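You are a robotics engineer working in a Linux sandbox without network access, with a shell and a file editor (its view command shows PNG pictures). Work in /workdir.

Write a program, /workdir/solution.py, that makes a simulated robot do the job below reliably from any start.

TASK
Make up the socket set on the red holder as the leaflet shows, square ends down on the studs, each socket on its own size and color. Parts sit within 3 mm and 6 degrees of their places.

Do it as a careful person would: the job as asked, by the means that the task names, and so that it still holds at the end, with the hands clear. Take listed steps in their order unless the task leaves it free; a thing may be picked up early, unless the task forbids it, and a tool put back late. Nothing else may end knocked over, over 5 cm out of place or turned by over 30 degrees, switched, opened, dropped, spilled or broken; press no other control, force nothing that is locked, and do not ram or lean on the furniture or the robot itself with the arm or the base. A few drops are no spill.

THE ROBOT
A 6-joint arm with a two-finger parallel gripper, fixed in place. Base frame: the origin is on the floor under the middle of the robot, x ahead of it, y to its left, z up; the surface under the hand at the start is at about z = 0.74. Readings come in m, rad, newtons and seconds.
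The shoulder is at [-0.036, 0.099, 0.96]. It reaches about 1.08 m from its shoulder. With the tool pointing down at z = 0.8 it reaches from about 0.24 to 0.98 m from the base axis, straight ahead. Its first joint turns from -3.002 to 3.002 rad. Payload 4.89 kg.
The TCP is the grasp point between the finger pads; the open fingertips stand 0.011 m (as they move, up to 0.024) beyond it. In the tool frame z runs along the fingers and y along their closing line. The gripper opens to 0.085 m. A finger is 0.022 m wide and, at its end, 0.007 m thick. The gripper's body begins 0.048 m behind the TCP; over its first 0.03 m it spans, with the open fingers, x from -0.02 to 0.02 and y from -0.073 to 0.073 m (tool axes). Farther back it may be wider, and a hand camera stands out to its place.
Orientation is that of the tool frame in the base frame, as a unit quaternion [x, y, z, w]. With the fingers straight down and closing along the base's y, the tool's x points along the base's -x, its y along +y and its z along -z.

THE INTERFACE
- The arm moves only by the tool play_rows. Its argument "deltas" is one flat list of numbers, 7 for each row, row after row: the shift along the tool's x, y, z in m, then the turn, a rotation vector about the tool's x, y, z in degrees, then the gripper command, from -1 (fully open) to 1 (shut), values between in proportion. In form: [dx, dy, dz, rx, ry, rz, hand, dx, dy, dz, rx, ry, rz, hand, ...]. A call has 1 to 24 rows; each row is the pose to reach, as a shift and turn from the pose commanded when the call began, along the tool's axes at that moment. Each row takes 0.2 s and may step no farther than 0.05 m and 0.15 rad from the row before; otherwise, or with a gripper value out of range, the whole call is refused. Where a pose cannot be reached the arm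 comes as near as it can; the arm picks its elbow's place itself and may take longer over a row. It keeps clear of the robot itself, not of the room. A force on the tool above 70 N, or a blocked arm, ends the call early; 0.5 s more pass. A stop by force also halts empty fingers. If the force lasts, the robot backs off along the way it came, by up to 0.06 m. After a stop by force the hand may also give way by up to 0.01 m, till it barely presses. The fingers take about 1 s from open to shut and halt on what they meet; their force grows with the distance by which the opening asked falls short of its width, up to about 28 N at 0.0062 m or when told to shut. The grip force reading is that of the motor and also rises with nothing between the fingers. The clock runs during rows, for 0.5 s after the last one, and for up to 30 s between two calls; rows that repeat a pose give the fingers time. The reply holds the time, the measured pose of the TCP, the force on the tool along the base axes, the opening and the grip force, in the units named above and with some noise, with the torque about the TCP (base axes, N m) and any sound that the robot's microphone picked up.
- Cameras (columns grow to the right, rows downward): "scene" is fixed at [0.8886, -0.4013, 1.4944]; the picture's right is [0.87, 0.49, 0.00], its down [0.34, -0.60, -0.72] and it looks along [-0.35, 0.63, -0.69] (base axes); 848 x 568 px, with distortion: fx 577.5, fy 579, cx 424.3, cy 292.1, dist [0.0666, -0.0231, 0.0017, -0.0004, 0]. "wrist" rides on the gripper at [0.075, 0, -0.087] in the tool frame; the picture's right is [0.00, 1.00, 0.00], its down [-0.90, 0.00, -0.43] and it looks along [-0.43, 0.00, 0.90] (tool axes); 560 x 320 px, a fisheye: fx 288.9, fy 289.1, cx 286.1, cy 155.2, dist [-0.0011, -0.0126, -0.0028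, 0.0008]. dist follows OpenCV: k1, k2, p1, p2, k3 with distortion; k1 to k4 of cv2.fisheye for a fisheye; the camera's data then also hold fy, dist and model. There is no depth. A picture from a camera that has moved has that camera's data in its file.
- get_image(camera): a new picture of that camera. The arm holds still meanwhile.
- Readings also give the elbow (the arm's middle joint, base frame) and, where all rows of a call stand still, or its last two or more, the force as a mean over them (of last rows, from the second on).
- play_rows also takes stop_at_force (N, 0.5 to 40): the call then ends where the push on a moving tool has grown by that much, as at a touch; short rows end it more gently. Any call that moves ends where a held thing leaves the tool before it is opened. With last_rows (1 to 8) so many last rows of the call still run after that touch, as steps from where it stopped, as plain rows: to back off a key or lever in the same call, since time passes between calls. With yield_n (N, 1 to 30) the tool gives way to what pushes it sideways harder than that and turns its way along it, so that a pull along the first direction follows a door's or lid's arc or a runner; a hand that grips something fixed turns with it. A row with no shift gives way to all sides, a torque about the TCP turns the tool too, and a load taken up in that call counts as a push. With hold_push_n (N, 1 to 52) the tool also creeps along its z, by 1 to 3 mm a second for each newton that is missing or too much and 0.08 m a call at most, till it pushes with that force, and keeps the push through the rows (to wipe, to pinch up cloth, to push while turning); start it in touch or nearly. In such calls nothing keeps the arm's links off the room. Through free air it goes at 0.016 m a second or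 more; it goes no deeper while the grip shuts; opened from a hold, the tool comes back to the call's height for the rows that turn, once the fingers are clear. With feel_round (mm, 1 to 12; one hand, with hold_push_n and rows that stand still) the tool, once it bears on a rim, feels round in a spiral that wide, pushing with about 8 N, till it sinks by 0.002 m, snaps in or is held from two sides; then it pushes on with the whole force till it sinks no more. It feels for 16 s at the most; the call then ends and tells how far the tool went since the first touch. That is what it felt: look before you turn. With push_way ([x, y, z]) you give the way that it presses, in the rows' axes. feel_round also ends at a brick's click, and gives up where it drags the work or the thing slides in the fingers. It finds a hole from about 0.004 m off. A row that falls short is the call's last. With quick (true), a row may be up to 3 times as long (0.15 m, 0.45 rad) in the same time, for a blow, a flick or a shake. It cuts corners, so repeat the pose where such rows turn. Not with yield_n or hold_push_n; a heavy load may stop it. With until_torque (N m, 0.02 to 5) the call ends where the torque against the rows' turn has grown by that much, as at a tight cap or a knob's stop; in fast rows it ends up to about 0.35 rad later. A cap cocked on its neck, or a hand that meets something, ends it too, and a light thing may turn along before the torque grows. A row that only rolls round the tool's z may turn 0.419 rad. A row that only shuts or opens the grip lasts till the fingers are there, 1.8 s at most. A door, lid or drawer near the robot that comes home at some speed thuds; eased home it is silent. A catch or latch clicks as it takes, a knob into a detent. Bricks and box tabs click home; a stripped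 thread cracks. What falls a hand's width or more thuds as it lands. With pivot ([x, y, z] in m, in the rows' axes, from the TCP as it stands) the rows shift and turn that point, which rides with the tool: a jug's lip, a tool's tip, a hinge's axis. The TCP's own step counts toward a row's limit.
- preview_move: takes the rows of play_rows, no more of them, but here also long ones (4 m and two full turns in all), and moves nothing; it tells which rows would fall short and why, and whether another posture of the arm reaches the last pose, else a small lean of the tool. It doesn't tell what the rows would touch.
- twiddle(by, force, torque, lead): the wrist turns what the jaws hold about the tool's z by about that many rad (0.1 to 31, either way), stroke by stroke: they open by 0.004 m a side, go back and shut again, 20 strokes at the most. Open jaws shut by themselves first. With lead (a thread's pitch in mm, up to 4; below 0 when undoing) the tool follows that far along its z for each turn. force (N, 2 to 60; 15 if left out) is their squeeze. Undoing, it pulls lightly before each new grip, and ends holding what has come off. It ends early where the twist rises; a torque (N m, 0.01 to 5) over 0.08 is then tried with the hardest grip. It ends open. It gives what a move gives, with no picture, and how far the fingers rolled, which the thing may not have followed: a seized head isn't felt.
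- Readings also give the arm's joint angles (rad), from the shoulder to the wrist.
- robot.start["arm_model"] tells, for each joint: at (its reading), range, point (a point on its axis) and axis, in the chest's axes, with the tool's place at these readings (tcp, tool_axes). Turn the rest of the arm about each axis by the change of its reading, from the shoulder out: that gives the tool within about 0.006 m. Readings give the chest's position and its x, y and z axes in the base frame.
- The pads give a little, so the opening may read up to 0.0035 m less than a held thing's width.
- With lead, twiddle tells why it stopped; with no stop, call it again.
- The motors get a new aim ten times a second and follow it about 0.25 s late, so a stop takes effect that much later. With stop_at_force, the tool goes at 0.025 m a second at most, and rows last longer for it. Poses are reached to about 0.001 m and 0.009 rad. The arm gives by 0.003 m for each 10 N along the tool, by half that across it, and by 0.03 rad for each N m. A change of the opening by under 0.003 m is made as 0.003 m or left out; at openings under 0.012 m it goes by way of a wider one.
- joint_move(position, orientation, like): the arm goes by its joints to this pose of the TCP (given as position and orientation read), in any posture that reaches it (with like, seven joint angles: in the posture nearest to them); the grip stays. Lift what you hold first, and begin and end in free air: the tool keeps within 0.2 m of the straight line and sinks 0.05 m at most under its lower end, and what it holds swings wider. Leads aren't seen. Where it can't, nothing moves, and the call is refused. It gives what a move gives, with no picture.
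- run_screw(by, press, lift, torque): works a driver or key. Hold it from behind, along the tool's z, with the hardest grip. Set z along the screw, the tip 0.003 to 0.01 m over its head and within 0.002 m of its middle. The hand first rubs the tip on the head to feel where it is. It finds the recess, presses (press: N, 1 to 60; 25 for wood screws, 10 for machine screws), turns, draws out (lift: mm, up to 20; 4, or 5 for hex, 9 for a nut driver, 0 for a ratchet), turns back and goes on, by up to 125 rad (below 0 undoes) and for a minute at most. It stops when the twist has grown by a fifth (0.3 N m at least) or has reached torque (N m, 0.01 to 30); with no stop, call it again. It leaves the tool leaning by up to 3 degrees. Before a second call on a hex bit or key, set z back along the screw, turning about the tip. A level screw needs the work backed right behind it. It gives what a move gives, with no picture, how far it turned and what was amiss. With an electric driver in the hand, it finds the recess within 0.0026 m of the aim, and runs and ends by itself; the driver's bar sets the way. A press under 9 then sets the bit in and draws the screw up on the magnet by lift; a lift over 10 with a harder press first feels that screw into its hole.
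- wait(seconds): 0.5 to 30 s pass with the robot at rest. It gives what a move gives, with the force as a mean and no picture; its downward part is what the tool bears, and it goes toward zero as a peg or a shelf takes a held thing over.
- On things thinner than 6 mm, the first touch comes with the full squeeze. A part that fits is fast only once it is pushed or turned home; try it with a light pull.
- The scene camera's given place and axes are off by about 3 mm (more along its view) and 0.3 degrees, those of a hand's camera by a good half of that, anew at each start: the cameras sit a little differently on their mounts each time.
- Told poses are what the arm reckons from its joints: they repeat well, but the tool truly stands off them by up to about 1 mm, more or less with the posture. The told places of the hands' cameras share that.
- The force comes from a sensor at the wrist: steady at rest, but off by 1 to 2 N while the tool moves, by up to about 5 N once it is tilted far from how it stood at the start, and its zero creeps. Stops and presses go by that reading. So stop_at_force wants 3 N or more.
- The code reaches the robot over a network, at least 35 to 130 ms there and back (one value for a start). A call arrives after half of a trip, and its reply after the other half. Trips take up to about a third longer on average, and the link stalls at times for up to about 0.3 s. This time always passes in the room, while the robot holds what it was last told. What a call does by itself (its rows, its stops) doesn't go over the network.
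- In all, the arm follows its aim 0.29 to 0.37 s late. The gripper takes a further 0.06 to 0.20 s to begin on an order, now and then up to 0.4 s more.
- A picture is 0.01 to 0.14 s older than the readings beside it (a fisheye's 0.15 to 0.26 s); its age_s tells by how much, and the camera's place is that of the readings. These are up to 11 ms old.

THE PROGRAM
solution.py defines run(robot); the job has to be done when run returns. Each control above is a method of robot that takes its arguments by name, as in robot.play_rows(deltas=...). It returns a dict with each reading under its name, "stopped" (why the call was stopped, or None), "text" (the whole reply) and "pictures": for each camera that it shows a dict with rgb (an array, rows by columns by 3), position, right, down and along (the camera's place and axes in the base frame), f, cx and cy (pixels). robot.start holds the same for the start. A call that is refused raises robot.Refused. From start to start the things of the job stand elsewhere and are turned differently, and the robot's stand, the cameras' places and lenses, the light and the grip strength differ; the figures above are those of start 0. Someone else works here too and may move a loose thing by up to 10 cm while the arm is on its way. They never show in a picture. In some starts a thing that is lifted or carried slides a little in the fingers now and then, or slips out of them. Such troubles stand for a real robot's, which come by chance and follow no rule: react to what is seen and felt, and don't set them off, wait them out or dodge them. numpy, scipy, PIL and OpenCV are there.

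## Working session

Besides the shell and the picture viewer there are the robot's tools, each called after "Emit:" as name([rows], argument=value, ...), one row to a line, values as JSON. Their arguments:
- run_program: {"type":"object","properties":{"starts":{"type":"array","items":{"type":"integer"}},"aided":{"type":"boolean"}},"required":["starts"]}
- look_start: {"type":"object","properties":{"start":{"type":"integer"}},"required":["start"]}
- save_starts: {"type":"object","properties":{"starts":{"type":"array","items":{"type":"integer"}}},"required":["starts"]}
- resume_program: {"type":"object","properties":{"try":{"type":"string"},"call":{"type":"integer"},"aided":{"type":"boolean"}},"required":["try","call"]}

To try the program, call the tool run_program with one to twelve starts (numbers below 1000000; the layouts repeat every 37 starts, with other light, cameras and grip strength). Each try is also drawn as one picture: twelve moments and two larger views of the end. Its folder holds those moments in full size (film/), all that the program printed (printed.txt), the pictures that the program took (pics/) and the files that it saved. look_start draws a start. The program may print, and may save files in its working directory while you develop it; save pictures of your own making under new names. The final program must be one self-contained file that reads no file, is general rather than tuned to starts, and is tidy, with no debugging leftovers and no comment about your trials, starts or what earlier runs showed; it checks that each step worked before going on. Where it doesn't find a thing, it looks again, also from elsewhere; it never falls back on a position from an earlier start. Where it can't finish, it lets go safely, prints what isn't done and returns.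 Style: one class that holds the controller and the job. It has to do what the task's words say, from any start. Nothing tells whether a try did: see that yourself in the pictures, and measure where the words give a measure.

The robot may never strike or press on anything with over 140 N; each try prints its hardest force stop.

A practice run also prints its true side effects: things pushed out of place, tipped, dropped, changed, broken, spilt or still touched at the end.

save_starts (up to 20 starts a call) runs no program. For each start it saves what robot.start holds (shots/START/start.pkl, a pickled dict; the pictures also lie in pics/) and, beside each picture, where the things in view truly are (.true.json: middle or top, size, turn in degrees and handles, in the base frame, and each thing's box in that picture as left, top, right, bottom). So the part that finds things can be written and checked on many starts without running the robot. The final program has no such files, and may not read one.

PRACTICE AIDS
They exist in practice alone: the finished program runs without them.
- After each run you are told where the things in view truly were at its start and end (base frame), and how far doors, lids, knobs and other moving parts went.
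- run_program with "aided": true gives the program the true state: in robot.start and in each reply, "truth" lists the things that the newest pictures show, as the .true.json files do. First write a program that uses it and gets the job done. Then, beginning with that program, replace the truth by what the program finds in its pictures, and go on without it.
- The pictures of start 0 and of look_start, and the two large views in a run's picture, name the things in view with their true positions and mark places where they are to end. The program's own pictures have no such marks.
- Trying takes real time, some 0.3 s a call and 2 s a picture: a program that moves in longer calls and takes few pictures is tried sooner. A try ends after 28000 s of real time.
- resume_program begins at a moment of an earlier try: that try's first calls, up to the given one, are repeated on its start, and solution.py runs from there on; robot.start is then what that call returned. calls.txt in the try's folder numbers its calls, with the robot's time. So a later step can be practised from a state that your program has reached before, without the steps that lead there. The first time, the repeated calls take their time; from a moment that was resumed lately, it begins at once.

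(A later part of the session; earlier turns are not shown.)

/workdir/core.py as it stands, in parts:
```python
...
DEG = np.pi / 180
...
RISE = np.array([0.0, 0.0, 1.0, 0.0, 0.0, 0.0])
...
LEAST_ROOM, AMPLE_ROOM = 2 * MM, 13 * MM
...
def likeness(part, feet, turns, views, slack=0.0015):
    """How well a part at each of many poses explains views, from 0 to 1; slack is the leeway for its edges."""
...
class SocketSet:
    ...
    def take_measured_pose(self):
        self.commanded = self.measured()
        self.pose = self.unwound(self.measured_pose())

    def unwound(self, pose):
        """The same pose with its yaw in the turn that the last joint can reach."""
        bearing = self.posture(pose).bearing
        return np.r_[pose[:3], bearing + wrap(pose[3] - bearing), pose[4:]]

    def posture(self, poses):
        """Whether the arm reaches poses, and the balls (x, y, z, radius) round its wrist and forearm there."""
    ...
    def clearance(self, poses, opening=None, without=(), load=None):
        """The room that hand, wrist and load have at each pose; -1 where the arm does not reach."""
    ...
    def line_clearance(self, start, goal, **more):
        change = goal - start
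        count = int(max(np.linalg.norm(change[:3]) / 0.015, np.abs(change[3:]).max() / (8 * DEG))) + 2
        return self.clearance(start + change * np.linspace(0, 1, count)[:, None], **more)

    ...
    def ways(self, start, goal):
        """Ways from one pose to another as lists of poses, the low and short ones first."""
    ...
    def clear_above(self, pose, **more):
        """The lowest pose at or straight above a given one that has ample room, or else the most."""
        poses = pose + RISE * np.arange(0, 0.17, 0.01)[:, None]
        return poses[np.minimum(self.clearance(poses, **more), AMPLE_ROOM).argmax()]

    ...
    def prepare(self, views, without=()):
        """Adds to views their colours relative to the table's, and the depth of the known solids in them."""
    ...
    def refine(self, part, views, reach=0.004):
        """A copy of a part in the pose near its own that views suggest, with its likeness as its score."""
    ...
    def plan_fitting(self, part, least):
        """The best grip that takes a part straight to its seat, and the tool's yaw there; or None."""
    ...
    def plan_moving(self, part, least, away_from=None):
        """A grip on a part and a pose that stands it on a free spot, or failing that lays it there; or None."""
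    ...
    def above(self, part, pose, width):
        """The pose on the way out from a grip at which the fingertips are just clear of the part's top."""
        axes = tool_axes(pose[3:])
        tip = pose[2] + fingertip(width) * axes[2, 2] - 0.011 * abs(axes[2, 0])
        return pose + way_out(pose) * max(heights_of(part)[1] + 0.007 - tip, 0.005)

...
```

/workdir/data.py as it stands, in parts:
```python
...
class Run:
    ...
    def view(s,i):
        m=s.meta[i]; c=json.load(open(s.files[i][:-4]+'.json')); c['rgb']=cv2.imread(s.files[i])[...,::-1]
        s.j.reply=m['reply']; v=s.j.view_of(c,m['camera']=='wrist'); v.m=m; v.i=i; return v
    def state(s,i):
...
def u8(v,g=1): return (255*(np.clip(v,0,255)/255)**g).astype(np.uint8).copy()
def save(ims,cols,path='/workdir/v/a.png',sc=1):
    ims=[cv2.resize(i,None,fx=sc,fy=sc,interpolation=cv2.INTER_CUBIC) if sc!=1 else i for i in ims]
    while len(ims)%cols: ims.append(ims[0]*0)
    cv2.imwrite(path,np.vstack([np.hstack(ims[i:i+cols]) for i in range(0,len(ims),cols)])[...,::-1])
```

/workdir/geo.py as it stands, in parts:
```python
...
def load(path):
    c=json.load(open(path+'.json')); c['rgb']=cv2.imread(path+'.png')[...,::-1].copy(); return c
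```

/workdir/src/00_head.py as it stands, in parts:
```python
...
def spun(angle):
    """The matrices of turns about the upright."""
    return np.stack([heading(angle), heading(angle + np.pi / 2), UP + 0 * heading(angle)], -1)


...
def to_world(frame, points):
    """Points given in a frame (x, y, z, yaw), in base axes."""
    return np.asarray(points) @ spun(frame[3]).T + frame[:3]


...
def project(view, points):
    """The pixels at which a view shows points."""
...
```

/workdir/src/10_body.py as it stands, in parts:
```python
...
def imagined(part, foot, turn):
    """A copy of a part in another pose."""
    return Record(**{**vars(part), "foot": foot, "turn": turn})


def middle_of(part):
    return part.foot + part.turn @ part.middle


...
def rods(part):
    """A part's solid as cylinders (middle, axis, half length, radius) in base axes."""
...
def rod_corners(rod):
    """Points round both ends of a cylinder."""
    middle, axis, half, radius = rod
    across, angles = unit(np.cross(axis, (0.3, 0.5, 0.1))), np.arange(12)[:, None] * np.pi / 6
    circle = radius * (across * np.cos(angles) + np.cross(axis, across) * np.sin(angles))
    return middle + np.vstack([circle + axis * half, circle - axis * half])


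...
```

```bash
cd /workdir; cat src/70_handle.py src/80_job.py; cat data.py
```

```text
    # ---- Planning a grip ----

    @staticmethod
    def grasps(part, tilt, roll=0.0, by_ends=False):
        """The grips on a part at one tilt and one roll about its length, each with the way it then sits in the hand."""
        axis, lying = part.turn[:, 2], abs(part.turn[2, 2]) < 0.97
        along = part.grip_height if axis[2] > 0.97 else min(part.grip_height, 0.6 * part.height)
        point, width, spine = part.foot + axis * along, part.width, axis
        if part.kind == "ratchet":
            point, spine = part.foot + part.turn @ (BALANCE, 0, HANDLE_HEIGHT), part.turn[:, 0]
            yaws = bearing_of(spine) + np.array([0, np.pi])
        elif by_ends:
            point, width, yaws = middle_of(part), part.height, bearing_of(axis) + np.array([0.5, -0.5]) * np.pi
        elif lying:
            yaws = bearing_of(axis) + np.array([0, np.pi])
        else:
            yaws = bearing_of(part.turn[:, 0]) + np.arange(0, 360, 90 if part.kind == "extension" else 5) * DEG
        grasps, tip = [], fingertip(width)
        lowest = max(heights_of(part)[0], TABLE, point[2] - (min(part.radius, 0.012) if lying else 1)) + 0.0032
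        for yaw in yaws:
            axes = tool_axes((yaw, tilt, 0))
            if by_ends or not (lying or part.kind == "ratchet"):
                axes = least_turn(axes[:, 1], axis * np.sign(axes[:, 1] @ axis) if by_ends
                                  else unit(axes[:, 1] - axis * (axes[:, 1] @ axis))) @ axes
            axes = turned(spine * roll) @ axes
            pose = np.r_[point - axes[:, 2] * (tip - part.grip_depth), tool_angles(axes)]
            corner = pose[2] + tip * axes[2, 2] - 0.011 * abs(axes[2, 0])
            pose += way_out(pose) * max(lowest - corner, 0)
            foot, turn = (part.foot - pose[:3]) @ axes, axes.T @ part.turn
            grasps.append(Record(part=part, pose=pose, width=width, foot=foot, turn=turn, upright=tool_angles(turn.T)))
        return grasps

    @staticmethod
    def placing(hold, point, yaws, slant=None, anchor=(0, 0, 0)):
        """Tool poses that bring a point of the held part to a place; upright, unless a (tilt, roll) is given."""
        yaws = np.asarray(yaws, float)[..., None]
        angles = np.concatenate([yaws, 0 * yaws + (hold.upright[1:] if slant is None else slant)], -1)
        return np.concatenate([point - tool_axes(angles) @ (hold.foot + hold.turn @ anchor), angles], -1)

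    def shaft_clearance(self, poses, hold, gap):
        """The room that the hand, open round a part, has on its way in to poses."""
        poses = np.asarray(poses)[..., None, :]
        way = way_out(poses) * np.array([0, 0.012, 0.03, 0.03, 0.03])[:, None] + np.outer((0, 0, 0, 0.025, 0.06), RISE)
        return self.clearance(poses + way, min(hold.width + 2 * gap, FULL_OPENING), [hold.part]).min(-1)

    @staticmethod
    def twists(part):
        """The turns about a seat at which a part's square may drop in, the likeliest first."""
        likely = {"ratchet": [0], "deep": [0, 5, -5, -10, 10], "extension": [0, 5, -5, -10, 10],
                  "short": [0, 4, -4, -29, -34, -25, 29, 34, 25]}.get(part.kind, [])
        sweep = [] if part.kind == "ratchet" else [*range(0, 46, 5), *range(-5, -46, -5)]
        return np.array(likely or sweep) * DEG, np.array(likely + sweep) * DEG

    def seat_yaws(self, hold):
        """The tool's yaws at which the held part's square lines up with the holder's."""
        return self.holder[3] + hold.upright[0] + np.arange(1 if hold.part.kind == "ratchet" else 4) * np.pi / 2

    def plan_fitting(self, part, least):
        """The best grip that takes a part straight to its seat, and the tool's yaw there; or None."""
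        ratchet = part.kind == "ratchet"
        if not (ratchet or part.turn[2, 2] > 0.97):
            return None
        seat, best = to_world(self.holder, part.seat), (-np.inf, None)
        window = span(np.abs(self.twists(part)[0]).max(), 5 * DEG)
        rolls = span(45, 9) * DEG if ratchet and not is_upright(part) else [0]
        for tilt, roll in sorted(((tilt, roll) for tilt in span(24, 8) * DEG for roll in rolls),
                                 key=lambda slant: np.abs(slant).sum()):
            if best[0] > 0.005 - 0.02 * abs(tilt) - 0.005 * abs(roll):
                break
            grasps = [grasp for grasp in self.grasps(part, tilt, roll) if np.abs(grasp.upright[1:]).max() < 50 * DEG]
            picking = self.shaft_clearance([grasp.pose for grasp in grasps], grasps[0], PICK_GAP) if grasps else [-1]
            if max(picking) < least:
                continue
            circle = self.holder[3] + np.arange(72) * 5 * DEG
            for index, (grasp, room) in enumerate(zip(grasps, picking)):
                if index == 0 or ratchet:
                    placing = self.shaft_clearance(self.placing(grasp, seat, circle), grasp, 0)
                for yaw in self.seat_yaws(grasp):
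                    steps = np.round((yaw + window - circle[0]) / (5 * DEG)).astype(int) % 72
                    tightest = min(room, placing[steps].min())
                    pick, place = self.unwound(grasp.pose), self.unwound(self.placing(grasp, seat, yaw))
                    score = (min(tightest, 0.009) - 0.02 * abs(tilt) - 0.005 * max(abs(roll), abs(grasp.upright[2]))
                             - 0.0004 * (abs(pick[3] - self.pose[3]) + abs(place[3] - pick[3])))
                    if tightest >= least and score > best[0]:
                        best = score, (grasp, yaw)
        return best[1]

    def free_spots(self, part, near):
        """Places on the table, well within reach, with room all round; the best and nearest to a point first."""
        spots = to_world(np.r_[self.holder[:3], self.bench()[3]], lattice(span(0.45, 0.015), span(0.24, 0.015)).reshape(-1, 3))
        room = np.minimum(*(self.gaps(spots + UP * height, [part], 0.1) for height in (0.005, 0.05)))
        reach = np.linalg.norm(spots[:, :2] - self.shoulder[:2], axis=1)
        usable = self.on_table(spots, 0.01) & (room > part.radius + 0.02) & (reach > 0.42) & (reach < 0.86)
        cost = (np.linalg.norm(spots - near, axis=1) + 8 * (0.1 - room) + 2 * np.maximum(reach - 0.75, 0)
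                + 0.1 * ~self.on_table(spots, 0.04))
        chosen = []
        for spot in spots[usable][np.argsort(cost[usable])]:
            if len(chosen) < 14 and all(np.linalg.norm(spot - other) > 0.035 for other in chosen):
                chosen.append(spot)
        return chosen

    def plan_putting(self, hold, pose, spots, lay):
        """A clear pose that stands the held part on one of some spots, or lays it there; or None."""
        part, slant, yaws = hold.part, hold.upright[1:], pose[3] + span(180, 10)[1:] * DEG
        if lay:
            axes = tool_axes(pose[3:])
            spine = axes @ hold.turn[:, 0 if part.kind == "ratchet" else 2]
            level = unit(spine * (1, 1, 0)) if abs(spine[2]) < 0.97 else heading(pose[3]) * np.sign(pose[4] * spine[2])
            slant = tool_angles(least_turn(spine, level) @ axes)[1:]
        for spot in spots if abs(slant[0]) < STEEPEST and abs(slant[1]) < 45 * DEG else ():
            poses = (self.placing(hold, spot + UP * part.radius, yaws, slant, part.middle) if lay
                     else self.placing(hold, spot, yaws))
            rooms = self.shaft_clearance(poses, hold, PICK_GAP)
            turns = np.array([abs(self.unwound(place)[3] - self.unwound(pose)[3]) for place in poses])
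            for index in np.argsort(0.001 * turns - np.minimum(rooms, 0.006))[:6]:
                axes = tool_axes(poses[index, 3:])
                copy = imagined(part, poses[index, :3] + axes @ hold.foot, axes @ hold.turn)
                body = np.vstack([rod_corners(rod) for rod in rods(copy)])
                if rooms[index] >= LEAST_ROOM and self.gaps(body, [part]).min() > 0.015:
                    return poses[index]
        return None

    def plan_moving(self, part, least, away_from=None):
        """A grip on a part and a pose that stands it on a free spot, or failing that lays it there; or None."""
        spots = [spot for spot in self.free_spots(part, middle_of(part))
                 if away_from is None or np.linalg.norm(spot - away_from) > 0.12]
        lying = abs(part.turn[2, 2]) < 0.97 or part.kind == "ratchet"
        for lay in (True,) if part.kind == "ratchet" else (False,) if part.turn[2, 2] > 0.97 else (False, True):
            options = []
            for by_ends in (False, True)[:1 + (lay and lying and part.kind != "ratchet")]:
                for tilt in span(60, 6) * DEG:
                    for roll in span(30, 15) * DEG if lying and not by_ends else [0]:
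                        grasps = [grasp for grasp in self.grasps(part, tilt, roll, by_ends)
                                  if lay or np.abs(grasp.upright[1:]).max() < STEEPEST]
                        if grasps and (lying or not lay or abs(tilt) > np.pi / 2 - STEEPEST):
                            rooms = self.shaft_clearance([grasp.pose for grasp in grasps], grasps[0], PICK_GAP)
                            options += [(min(room, 0.006) - 0.003 * by_ends - 0.008 * abs(roll)
                                         - 0.008 * max(abs(tilt), abs(tilt) * lying if lay else abs(grasp.upright[1]))
                                         - 0.0004 * abs(self.unwound(grasp.pose)[3] - self.pose[3]), grasp)
                                        for grasp, room in zip(grasps, rooms) if room >= least]
            for _, grasp in sorted(options, key=lambda option: -option[0])[:8]:
                place = self.plan_putting(grasp, grasp.pose, spots, lay)
                if place is not None:
                    return grasp, place
        return None

    # ---- Handling ----

    def carrying(self, pose):
        """A pose raised so that the held part clears the studs."""
        axes = tool_axes(pose[3:])
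        lowest = heights_of(imagined(self.held.part, pose[:3] + axes @ self.held.foot, axes @ self.held.turn))[0]
        return pose + RISE * max(CARRY_HEIGHT - lowest, 0.02)

    def above(self, part, pose, width):
        """The pose on the way out from a grip at which the fingertips are just clear of the part's top."""
        axes = tool_axes(pose[3:])
        tip = pose[2] + fingertip(width) * axes[2, 2] - 0.011 * abs(axes[2, 0])
        return pose + way_out(pose) * max(heights_of(part)[1] + 0.007 - tip, 0.005)

    def pick(self, grasp):
        """Grips a part and lifts it. Tells whether it did; the extension may first have to be gripped another way."""
        part, pose = grasp.part, self.unwound(grasp.pose)
        near = self.above(part, pose, grasp.width)
        self.opening = min(grasp.width + 2 * PICK_GAP, FULL_OPENING)
        self.travel(near + RISE * 0.012)
        if not self.creep(pose, force=10):
            raise Trouble(f"the fingers met something on their way to the {part.name}")
        self.set_fingers(0.0)
        width = self.reply["gripper_width"]
        self.note("grip", part.name, width)
        if part.kind == "extension" and is_upright(part) and 0.0155 < width < 0.02 and len(part.felt) < 4:
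            self.feel_square(part, pose[3], width)
            self.let_go(part, width, PICK_GAP)
            return False
        if not -0.003 < width - grasp.width < (0.005 if part.kind == "extension" else 0.003):
            self.let_go(part, max(width, grasp.width), PICK_GAP)
            raise Trouble(f"the fingers shut to {width / MM:.1f} mm on the {part.name}")
        grasp.foot = grasp.foot + (pose[:3] - self.measured()[0]) @ tool_axes(pose[3:]) * (1, 0, 1)
        self.held, part.foot, part.seated = grasp, None, False
        self.glide(self.pose + RISE * 0.012, self.carrying(self.pose), speed=0.1)
        return True

    @staticmethod
    def feel_square(part, yaw, width):
        """Narrows down the extension's yaw by the widths at which the fingers met the corners of its square."""
        part.felt.append((yaw, width))
        yaws = np.arange(90) * DEG
        misfit = sum((0.0125 * (np.abs(np.cos(yaws - yaw)) + np.abs(np.sin(yaws - yaw))) - width) ** 2
                     for yaw, width in part.felt)
        part.turn = spun(yaws[misfit.argmin()])

    def let_go(self, part, width, gap):
        """Opens the fingers a little and draws them off a part."""
        self.held = None
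        self.set_fingers(min(width + 2 * gap, FULL_OPENING))
        self.take_measured_pose()
        clear = self.above(part, self.pose, self.opening)
        self.glide(clear, self.clear_above(clear, opening=FULL_OPENING), speed=0.1)

    def put(self, pose):
        """Sets the held part down on the table."""
        part, pose = self.held.part, self.unwound(pose)
        self.travel(self.carrying(pose))
        self.glide(pose + RISE * 0.022, speed=0.1)
        self.creep(pose - RISE * 0.006, force=4)
        self.creep(self.pose + RISE * 0.0005)
        there = self.carried()
        if is_upright(there):
            there.turn = spun(bearing_of(there.turn[:, 0]))
        there.foot = there.foot + UP * (self.holder[2] - heights_of(there)[0])
        self.adopt(part, there)
        part.felt = []
        self.let_go(part, self.held.width, PICK_GAP)

    def measure_slide(self, view):
        """Brings the hold up to date with how far a picture shows the part to have slid down in the fingers."""
        there, slides = self.carried(), np.arange(-20, 22, 0.5) * MM
        scores = likeness(there, there.foot - UP * slides[:, None], there.turn, self.prepare([view]), 0.001)
        slide = slides[scores.argmax()]
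        self.note("slide", slide / MM, scores.max(), scores[40])
        if abs(slide) > 0.002 and scores.max() > max(PRESENT - 0.1, scores[np.abs(slides) < 0.0012].max() + 0.04):
            self.held.foot = self.held.foot - slide * self.measured()[1][2]

    def pressed_to(self, yaw, rise):
        """Presses the held part towards a height over its seat. Tells whether it got there."""
        seat = to_world(self.holder, self.held.part.seat)
        self.creep(self.placing(self.held, seat + UP * rise, yaw))
        self.note("press", round((self.carried().foot[2] - seat[2]) / MM, 1), round((yaw - self.yaw0) / DEG), self.reply["wrist_torque"][2])
        return self.carried().foot[2] - seat[2] < max(rise, 0.001) + 0.0018

    def seat(self, yaw):
        """Carries the held part to its seat and sets it in, turning it to and fro where it does not drop."""
        hold, part = self.held, self.held.part
        self.travel(self.carrying(self.placing(hold, to_world(self.holder, part.seat), yaw)))
        view = self.look()
        self.measure_slide(view)
        self.check_holder(view)
        seat = to_world(self.holder, part.seat)
        yaw = self.yaw0 = self.unwound(self.placing(hold, seat, yaw + min(wrap(self.seat_yaws(hold) - yaw), key=abs)))[3]
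        self.travel(self.carrying(self.placing(hold, seat, yaw)))
        self.glide(self.placing(hold, seat + UP * 0.026, yaw), speed=0.08)
        twists = self.twists(part)[1]
        rooms = self.clearance(self.placing(hold, seat, yaw + twists), hold.width)
        twists = [twist for twist in twists
                  if not twist or rooms[(twists * twist >= 0) & (np.abs(twists) <= abs(twist))].min() > 0.0015]
        for count, twist in enumerate(twists):
            engaged = self.pressed_to(yaw + twist, 0.006)
            if not engaged and count in (0, len(twists) - 1):
                self.measure_slide(self.look())
                engaged = self.pressed_to(yaw + twist, 0.006)
            if engaged:
                home = self.pressed_to(yaw + twist, -0.002)
                if not home:
                    self.measure_slide(self.look())
                if home or self.pressed_to(yaw + twist, -0.005):
                    part.seated = True
                    self.set_holder(self.holder)
                    return self.let_go(part, hold.width, RELEASE_GAP)
        raise Trouble(f"the {part.name} did not go onto its seat")

    # ---- The job ----

    def note(self, *words):
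        pass

    def fit(self, part):
        """One step towards getting a part onto its seat: there directly, or else to a better place first."""
        self.inspect(part)
        for least in (LEAST_ROOM, 0, -0.003):
            while plan := self.plan_fitting(part, least):
                if self.pick(plan[0]):
                    return self.seat(plan[1])
            while plan := self.plan_moving(part, least):
                if self.pick(plan[0]):
                    return self.put(plan[1])
            for other in sorted(self.placed([part]), key=lambda other: np.linalg.norm(middle_of(other) - middle_of(part))):
                if (not other.seated and other.kind != "ratchet" and least == LEAST_ROOM
                        and np.linalg.norm(middle_of(other) - middle_of(part)) < 0.09):
                    self.inspect(other)
                    while plan := self.plan_moving(other, least, middle_of(part)):
                        if self.pick(plan[0]):
                            return self.put(plan[1])
        raise Trouble(f"there is no room to grip the {part.name}")

    def recover(self):
        """Leaves the hand empty and above the parts. What it holds goes to a free spot, or else straight down."""
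        for attempt in range(4):
            try:
                self.take_measured_pose()
                self.set_fingers(self.opening)
                if self.held:
                    self.glide(self.carrying(self.pose), speed=0.06)
                    part, there = self.held.part, middle_of(self.carried())
                    spots = self.free_spots(part, there)
                    for lay in (False, True) if attempt < 2 else ():
                        pose = self.held and self.plan_putting(self.held, self.pose, spots, lay)
                        if pose is not None:
                            self.put(pose)
                if self.held:
                    self.creep(self.pose - RISE * (heights_of(self.carried())[0] - TABLE), force=4)
                    there, width = self.carried(), self.held.width
                    self.lose(self.held.part, middle_of(there))
                    self.let_go(there, width, RELEASE_GAP)
                out = self.pose + way_out(self.pose) * 0.02
                top = np.r_[out[:2], max(out[2], TABLE + 0.135), out[3:]]
                return self.glide(out, self.clear_above(top, opening=FULL_OPENING), speed=0.1)
            except (Trouble, self.robot.Refused) as trouble:
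                self.note("TROUBLE in recover", trouble)

    def make_up(self, step):
        """Seats the parts of one step of the leaflet, and looks whether they sit."""
        checked = False
        while True:
            lost = [part for part in self.parts if part.foot is None and part.searches < 2]
            waiting = [part for part in self.placed() if not part.seated and part.misses < 10
                       and any(part is other for other in step)]
            seated = [part for part in step if part.seated]
            try:
                if lost:
                    self.seek(lost[0])
                elif waiting:
                    part, checked = min(waiting, key=lambda part: part.misses // 4), False
                    part.misses += 1
                    self.fit(part)
                elif checked or not seated:
                    return
                else:
                    checked = True
                    self.check_seats(seated)
            except (Trouble, self.robot.Refused) as trouble:
                self.note("TROUBLE", trouble)
                self.recover()

    def work(self):
        try:
            self.survey(self.find_bench())
            for step in self.steps + [self.parts]:
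                self.make_up(step)
        except (Trouble, self.robot.Refused) as trouble:
            print(f"Stopped: {trouble}.")
        self.recover()
        missing = [part.name for part in self.parts if not part.seated]
        print(f"Not done: {', '.join(missing)}." if missing else "The socket set is made up.")


def run(robot):
    SocketSet(robot).work()
import pickle,glob,json,os
from core import *
from devjob import tname, truth_pose
def job():
    st=pickle.load(open('/workdir/shots/0/start.pkl','rb')); return SocketSet(Record(start=st))
class Run:
    def __init__(s,d):
        s.d=d=d if '/' in d else (glob.glob(f'/workdir/runs/{d}')+glob.glob(f'/workdir/runs/{d}_*'))[0]
        p=pickle.load(open(d+'/meta.pkl','rb')); s.meta=p['meta']; s.mount=p['mount']; s.j=job(); s.j.mount=s.mount
        s.files=[f for f in sorted(glob.glob(d+'/pics/*.png'),key=lambda f:int(os.path.basename(f).split('_')[0])) if not os.path.basename(f).startswith('000')]
        s.files=s.files[-len(s.meta):] if len(s.files)>len(s.meta) else s.files
    def view(s,i):
        m=s.meta[i]; c=json.load(open(s.files[i][:-4]+'.json')); c['rgb']=cv2.imread(s.files[i])[...,::-1]
        s.j.reply=m['reply']; v=s.j.view_of(c,m['camera']=='wrist'); v.m=m; v.i=i; return v
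    def state(s,i):
        m=s.meta[i]; j=s.j; j.holder=m['holder']; j.leaflet=m['leaflet']; j.reply=m['reply']; j.steps=make_parts(); j.parts=sum(j.steps,[])
        if len(m['parts'][0])==4:
            old=j.parts[:7]+j.parts[7:14][::-1]+j.parts[14:]
            for p,(f,a,y,st) in zip(old,m['parts']): p.foot,p.turn,p.seated=f,(spun(y or 0) if a[2]>0.999 else poses_along(p,a,a)[1]),st
            h=m['held']; j.held=h and Record(part=old[h['part']],foot=h['foot'],turn=tool_axes((0,h['tilt'],0)).T@spun(h['spin']))
            return j
        for p,(f,t,st) in zip(j.parts,m['parts']): p.foot,p.turn,p.seated=f,t,st
        j.rest=m['rest']
        j.held=m['held'] and Record(**dict(m['held'],part=j.parts[m['held']['part']]))
        return j
    def truth(s,upto):
        T={}
        for m in s.meta[:upto+1]:
            for t in m['truth'] or []: T[t['name']]=t
        return T
def u8(v,g=1): return (255*(np.clip(v,0,255)/255)**g).astype(np.uint8).copy()
def save(ims,cols,path='/workdir/v/a.png',sc=1):
    ims=[cv2.resize(i,None,fx=sc,fy=sc,interpolation=cv2.INTER_CUBIC) if sc!=1 else i for i in ims]
    while len(ims)%cols: ims.append(ims[0]*0)
    cv2.imwrite(path,np.vstack([np.hstack(ims[i:i+cols]) for i in range(0,len(ims),cols)])[...,::-1])
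```

```bash
cd /workdir; cat t_show.py; grep -n "seated?" runs/014_start*/log.txt | grep -E "adapter|extension|ratchet" | cut -c1-140 | head -60
```

```text
from data import *
import sys
r=Run(sys.argv[1]); idx=[int(a) for a in sys.argv[2:]]
print([(i,r.meta[i]['stage']) for i in idx])
save([u8(r.view(i).rgb) for i in idx],2)
runs/014_start0/log.txt:330:[544 p113 1312s] seated? adapter 6 0.4396
runs/014_start0/log.txt:331:[548 p115 1318s] seated? adapter 6 0.5288
runs/014_start0/log.txt:332:[548 p115 1318s] seated? extension -4 0.6778
runs/014_start0/log.txt:334:[556 p119 1334s] seated? adapter -3 0.5371
runs/014_start0/log.txt:341:[596 p137 1436s] seated? adapter -1 0.6379
runs/014_start0/log.txt:352:[616 p142 1476s] seated? ratchet 0 0.7488
runs/014_start0/log.txt:366:[622 p145 1484s] seated? adapter -3 0.6247
runs/014_start0/log.txt:367:[622 p145 1484s] seated? extension -2 0.7353
runs/014_start0/log.txt:368:[622 p145 1484s] seated? ratchet 3 0.7588
runs/014_start1/log.txt:299:[499 p101 1226s] seated? adapter 6 0.4323
runs/014_start1/log.txt:300:[503 p103 1232s] seated? adapter 5 0.4355
runs/014_start1/log.txt:301:[503 p103 1232s] seated? extension -1 0.7299
runs/014_start1/log.txt:303:[511 p107 1248s] seated? adapter -2 0.5698
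runs/014_start1/log.txt:309:[525 p113 1276s] seated? ratchet 17 0.3344
runs/014_start1/log.txt:316:[564 p131 1369s] seated? ratchet -2 0.287
runs/014_start1/log.txt:323:[621 p158 1521s] seated? ratchet 1 0.332
runs/014_start1/log.txt:332:[644 p168 1605s] seated? ratchet 17 0.3544
runs/014_start1/log.txt:339:[683 p186 1701s] seated? ratchet 7 0.2966
runs/014_start1/log.txt:346:[743 p213 1869s] seated? ratchet 13 0.383
runs/014_start1/log.txt:367:[762 p222 1932s] seated? adapter -3 0.6426
runs/014_start1/log.txt:368:[762 p222 1932s] seated? extension -4 0.7808
runs/014_start2/log.txt:289:[479 p91 1162s] seated? adapter 6 0.4503
runs/014_start2/log.txt:290:[483 p93 1168s] seated? adapter 5 0.487
runs/014_start2/log.txt:291:[483 p93 1168s] seated? extension -4 0.4236
runs/014_start2/log.txt:292:[487 p95 1174s] seated? extension -3 0.5454
runs/014_start2/log.txt:294:[495 p99 1192s] seated? adapter -2 0.5534
runs/014_start2/log.txt:297:[503 p103 1208s] seated? extension -4 0.5183
runs/014_start2/log.txt:328:[563 p124 1339s] seated? adapter 6 0.4552
runs/014_start2/log.txt:329:[567 p126 1345s] seated? adapter 5 0.4801
runs/014_start2/log.txt:331:[575 p130 1361s] seated? adapter -3 0.5768
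runs/014_start2/log.txt:352:[618 p138 1452s] seated? ratchet 0 0.7661
runs/014_start2/log.txt:366:[624 p141 1460s] seated? adapter -2 0.6149
runs/014_start2/log.txt:367:[624 p141 1460s] seated? ratchet 0 0.7531
```

```bash
cd /workdir; cat > t_crop.py <<'E'
from data import *
import sys
def crop(j,v,part,foot,turn,half=45,sc=4,draw=True):
    c=imagined(part,foot,turn); m=project(v,middle_of(c)); im=cv2.getRectSubPix(np.float32(v.rgb),(2*half,2*half),tuple(float(x) for x in m)); im=u8(cv2.resize(im,None,fx=sc,fy=sc,interpolation=cv2.INTER_CUBIC),0.7)
    if draw:
        for rod in rods(c):
            for p in (project(v,rod_corners(rod))-m+half)*sc: cv2.circle(im,(int(p[0]),int(p[1])),1,(0,255,0),-1)
    return im
if __name__=='__main__':
    ims=[]
    for run,idx in (('014_start0',(112,113,114)),('014_start1',(100,101,102)),('014_start2',(90,91,92))):
        r=Run(run)
        for i in idx:
            j=r.state(i); v=r.view(i); p=j.parts[14]
            ims.append(crop(j,v,p,to_world(j.holder,p.seat),spun(j.holder[3])))
            likeness(p,to_world(j.holder,p.seat),spun(j.holder[3]),j.prepare([v],[p])); print(run,i,{k:round(float(x[0]),2) for k,x in likeness.terms.items()})
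    save(ims,3)
E
python t_crop.py
```

```text
014_start0 112 {'left': 0.36, 'right': 0.44, 'ends': 0.43, 'body': 0.44}
014_start0 113 {'left': 0.33, 'right': 0.39, 'ends': 0.42, 'body': 0.49}
014_start0 114 {'left': 0.45, 'right': 0.43, 'ends': 0.56, 'body': 0.85}
014_start1 100 {'left': 0.36, 'right': 0.31, 'ends': 0.42, 'body': 0.55}
014_start1 101 {'left': 0.33, 'right': 0.34, 'ends': 0.42, 'body': 0.49}
014_start1 102 {'left': 0.32, 'right': 0.35, 'ends': 0.42, 'body': 0.45}
014_start2 90 {'left': 0.36, 'right': 0.35, 'ends': 0.42, 'body': 0.63}
014_start2 91 {'left': 0.37, 'right': 0.43, 'ends': 0.42, 'body': 0.62}
014_start2 92 {'left': 0.36, 'right': 0.34, 'ends': 0.39, 'body': 0.64}
```

View /workdir/v/a.png

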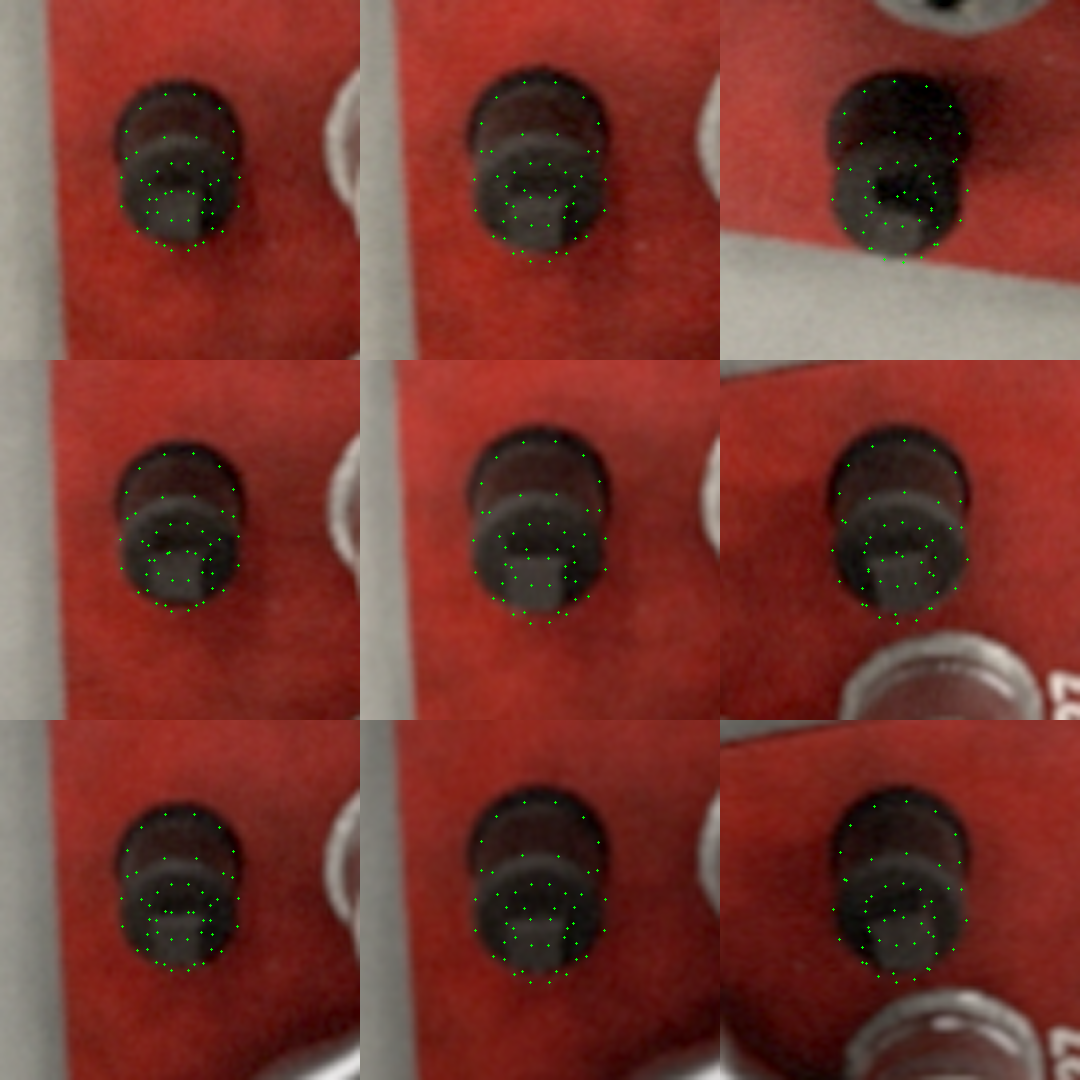

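```bash
cd /workdir; python - <<'E'
import json,glob
seen={}
for f in glob.glob('shots/*/pics/*.true.json')+glob.glob('shots/*/*.true.json'):
    d=json.load(open(f))
    for t in (d if isinstance(d,list) else d.get('things',d.values())):
        if isinstance(t,dict) and t.get('name') and ('adapter' in t['name'] or 'extension' in t['name'] or 'ratchet' in t['name']): seen.setdefault(t['name'],t)
for t in seen.values(): print(t)
E
cat > t_ad.py <<'E'
from t_crop import *
ims=[]
for run in ('014_start0','014_start1','014_start2'):
    r=Run(run)
    for k in (14,15):
        idx=[i for i,m in enumerate(r.meta) if m['stage']==r.j.parts[k].name][:2]
        for i in idx:
            j=r.state(idx[1]+1) ; j=r.state(i); v=r.view(i); p=j.parts[k]
            vs=j.prepare([r.view(q) for q in idx],[p]); f=j.refine(p,vs)
            ims.append(crop(j,v,p,f.foot,f.turn,half=45 if k==14 else 60,sc=3 if k==14 else 2.25))
save(ims,4)
E
python t_ad.py
```

```text
{'name': 'square drive adapter', 'centre': [0.39, 0.512, 0.759], 'size': [0.023, 0.023, 0.038], 'yaw': 148.0, 'tilt': 0, 'foot_top_z': [0.74, 0.778]}
```

View /workdir/v/a.png

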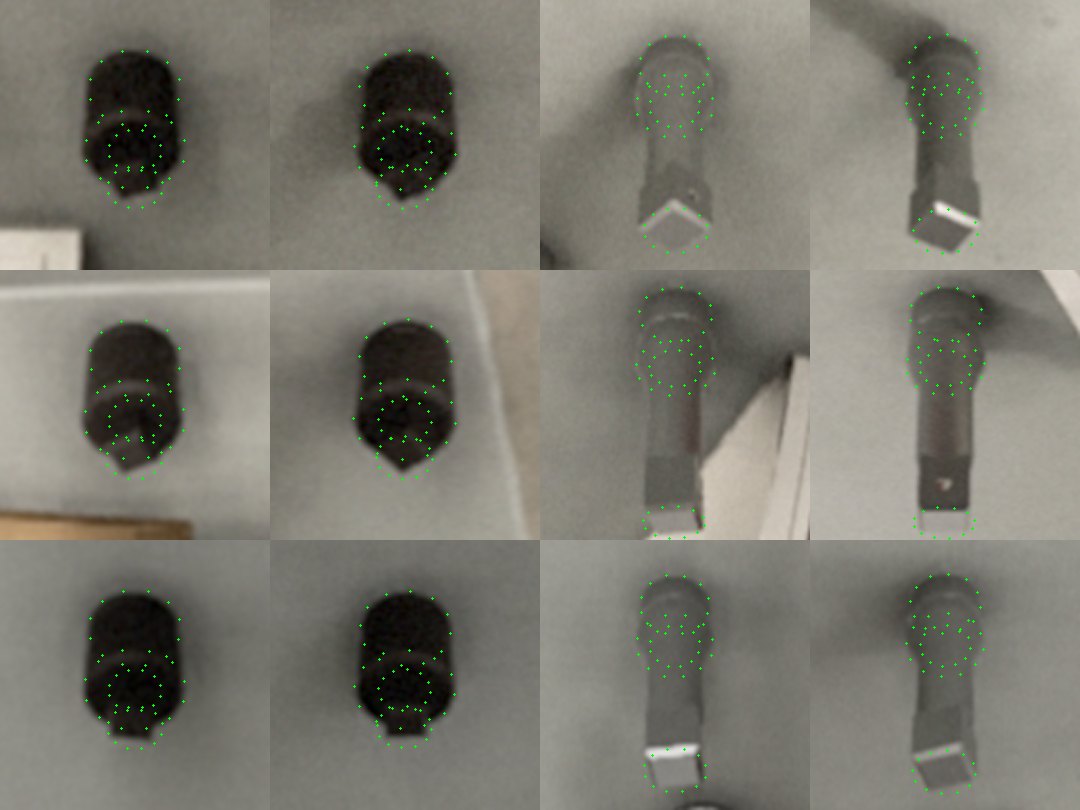

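```bash
cd /workdir; grep -n -m40 "" runs/014_start3/log.txt | tail -24 | cut -c1-170; cat t_plan.py
```

```text
17:[25 p12 63s] survey extension (0.83 0.75)
18:[25 p12 63s] -- red deep socket
19:[29 p14 100s] inspect 0.8804 [-0.33 0.174 0.]
20:[29 p14 100s] true-mine [0.2 1.2 -0.1] tilt 0 yaw 1
21:[29 p14 100s] pick [0.83 -0.038 0.804] [-11. 0. 0.] w 0.0224 room 0.02669
22:[32 p14 108s] grip red deep socket 0.0216
23:[34 p14 111s] STOP stopped in row 8: the held thing left the tool; the commanded pose is now the measured one (-0.2 -0.3 0.4)
24:[34 p14 113s] TROUBLE the red deep socket slipped out of the fingers
25:[36 p14 116s] SEEK red deep socket [0.818 0.055 0.835]
26:[44 p18 133s] seated? red deep socket -4 0.45
27:[44 p18 133s] candidate 0.8388 [0.825 0.001 0.779] [0. 0. 1.]
28:[49 p20 153s] checked ((0.8744 [0.825 0.001 0.779] [0. 0. 1.]))
29:[49 p20 153s] SOUGHT ([0.825 0.001 0.779] [0. 0. 1.]) {'name': 'red banded deep socket', 'centre': [0.825, 0.002, 0.779], 'size': [0.022, 0.022, 0.078], 'yaw': -102.0,
30:[49 p20 153s] -- red deep socket
31:[53 p22 159s] inspect 0.9095 [-0.037 0.228 0.]
32:[53 p22 159s] true-mine [-0. 0.7 -0.1] tilt 0 yaw 3
33:[53 p22 159s] pick [0.825 0.001 0.804] [-50. 0. 0.] w 0.0224 room 0.009916
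34:[56 p22 168s] grip red deep socket 0.0221
35:[60 p23 178s] held true-mine [-0.5 1.6 -19.1] tilt 0
36:[60 p23 178s] slide 20.5 0.7883 0.2322
37:[63 p23 185s] press 6.4 0 0
38:[64 p23 187s] press -1 0 0
39:[66 p23 190s] -- orange deep socket
40:[70 p25 199s] inspect 0.8854 [-0.056 -0.119 0.]
from data import *
import time,sys
r=Run(sys.argv[1]); j=r.state(4); views=[r.view(i) for i in range(12)]
j.views_round=lambda *a:[]; j.note=lambda *w:print(w[1][:9],*[float(x) for x in w[2]],end='|')
t=time.time(); j.survey(views); print(time.time()-t)
for p in j.parts:
    t=time.time(); pl=j.plan_fitting(p,LEAST_ROOM); t1=time.time()-t; t=time.time(); pm=j.plan_moving(p,LEAST_ROOM)
    print(p.name[:10],pl and np.round(pl[0].pose[3:]/DEG),round(t1,1),pm and np.round(pm[1][3:]/DEG),round(time.time()-t,1),end=' | ')
    p.seated=True; j.set_holder(j.holder)
```

```bash
cd /workdir; sed -n 40,52p runs/014_start3/log.txt | cut -c1-170; cat > t_far.py <<'E'
from data import *
r=Run('014_start3'); j=r.state(24); j.table=r.meta[24]['table']; j.take_measured_pose()
p=j.parts[1]; print(j.pose, j.posture(j.pose).stretch, p.foot)
pl=j.plan_fitting(p,LEAST_ROOM); print(pl and pl[0].pose); pl=pl or j.plan_moving(p,LEAST_ROOM); g=pl[0]; print(g.pose,np.round(g.pose[3:]/DEG))
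pose=j.unwound(g.pose); near=j.above(p,pose,g.width); j.opening=g.width+0.01; goal=near+RISE*0.012
s,e=j.clear_above(j.pose),j.clear_above(goal); print(s,e,j.clearance([s,e]),j.posture(np.array([s,e,pose])).stretch)
np.set_printoptions(precision=3,suppress=True,linewidth=200)
for w in ([[]]+j.ways(s,e))[:14]:
    w=[s,*w,e]; print([round(j.line_clearance(a,b).min(),3) for a,b in zip(w[:-1],w[1:])])
E
python t_far.py
```

```text
[70 p25 199s] inspect 0.8854 [-0.056 -0.119 0.]
[70 p25 199s] true-mine [0.5 1.3 -0.1] tilt 0 yaw 0
[70 p25 199s] pick [1.018 -0.056 0.804] [-211. -16. 0.] w 0.0236 room 0.04
[70 p25 199s] TROUBLE there is no clear way for the arm
[72 p25 204s] -- orange deep socket
[72 p25 204s] TROUBLE there is no clear way for the arm
[74 p25 210s] -- orange deep socket
[74 p25 210s] TROUBLE there is no clear way for the arm
[76 p25 213s] -- orange deep socket
[76 p25 213s] TROUBLE there is no clear way for the arm
[78 p25 217s] -- yellow deep socket
[78 p25 217s] TROUBLE there is no clear way for the arm
[80 p25 221s] -- yellow deep socket
[ 0.998      -0.0765      0.8727      0.72325447  0.20850503 -0.00389344] 0.8087490922283966 [ 1.01956449 -0.05717047  0.74014233]
[ 1.01786877 -0.05731883  0.80407862 -3.05432619 -0.27925268  0.        ]
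[ 1.01786877 -0.05731883  0.80407862 -3.05432619 -0.27925268  0.        ] [-175.  -16.    0.]
[ 0.998      -0.0765      0.8727      0.72325447  0.20850503 -0.00389344] [ 1.01786877 -0.05731883  0.86341335 -3.05432619 -0.27925268  0.        ] [0.03514543 0.02061416] [0.80874909 0.79448887 0.78849035]
[np.float64(-1.0)]
[np.float64(0.035), np.float64(-1.0), np.float64(0.021)]
[np.float64(-1.0), np.float64(-1.0), np.float64(0.021)]
[np.float64(-1.0), np.float64(-1.0), np.float64(0.021)]
[np.float64(-1.0), np.float64(-1.0), np.float64(0.021)]
[np.float64(-1.0), np.float64(-1.0), np.float64(0.021)]
[np.float64(0.035), np.float64(0.035), np.float64(-1.0), np.float64(0.03), np.float64(0.021)]
[np.float64(-1.0), np.float64(-1.0), np.float64(-1.0)]
[np.float64(0.035), np.float64(-1.0), np.float64(0.021)]
[np.float64(-1.0), np.float64(-1.0), np.float64(-1.0), np.float64(0.04), np.float64(0.021)]
[np.float64(-1.0), np.float64(-1.0), np.float64(-1.0)]
[np.float64(0.035), np.float64(-1.0), np.float64(0.021)]
[np.float64(-1.0), np.float64(-1.0), np.float64(-1.0), np.float64(0.04), np.float64(0.021)]
[np.float64(0.035), np.float64(-1.0), np.float64(0.021)]
```

```bash
cd /workdir; cat >> t_far.py <<'E'
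print([ (round(min([j.line_clearance(a,b).min() for a,b in zip(([s]+w+[e])[:-1],([s]+w+[e])[1:])]),3).item()) for w in j.ways(s,e)])
st=pickle.load(open('/workdir/shots/0/start.pkl','rb')); print(st['arm_model']['range'])
E
python t_far.py | tail -2
```

```text
[-1.0, -1.0, -1.0, -1.0, -1.0, -1.0, -1.0, -1.0, -1.0, -1.0, -1.0, -1.0, -1.0, -1.0, 0.021, -1.0, 0.021, -1.0, -1.0, -1.0, -1.0, 0.021, -1.0, -1.0, 0.021, -1.0, -1.0, -1.0, 0.021, -1.0, -1.0, 0.021, 0.021, -1.0, -1.0, 0.021, -1.0, 0.021, 0.021, -1.0, -1.0, -1.0, 0.021, 0.021, -1.0, -1.0, 0.021, -1.0, -1.0, 0.021, 0.021, -1.0, -1.0, -1.0, 0.021, 0.021, 0.021, -1.0, -1.0, -1.0, 0.021, 0.021, -1.0, 0.021, -1.0, -1.0, 0.021, -1.0, -1.0, -1.0, 0.021, -1.0, -1.0, -1.0, 0.021, 0.021, -1.0, 0.021, -1.0, -1.0, -1.0, 0.021, -1.0, 0.021, -1.0, 0.021, -1.0, 0.021, -1.0, 0.021]
[[-2.96706, 2.96706], [-1.65806, 1.95477], [0.0, 0.0], [0.03491, 2.86234], [-1.15192, 4.76475], [-2.96706, 2.96706], [-3.05433, 3.05433]]
```

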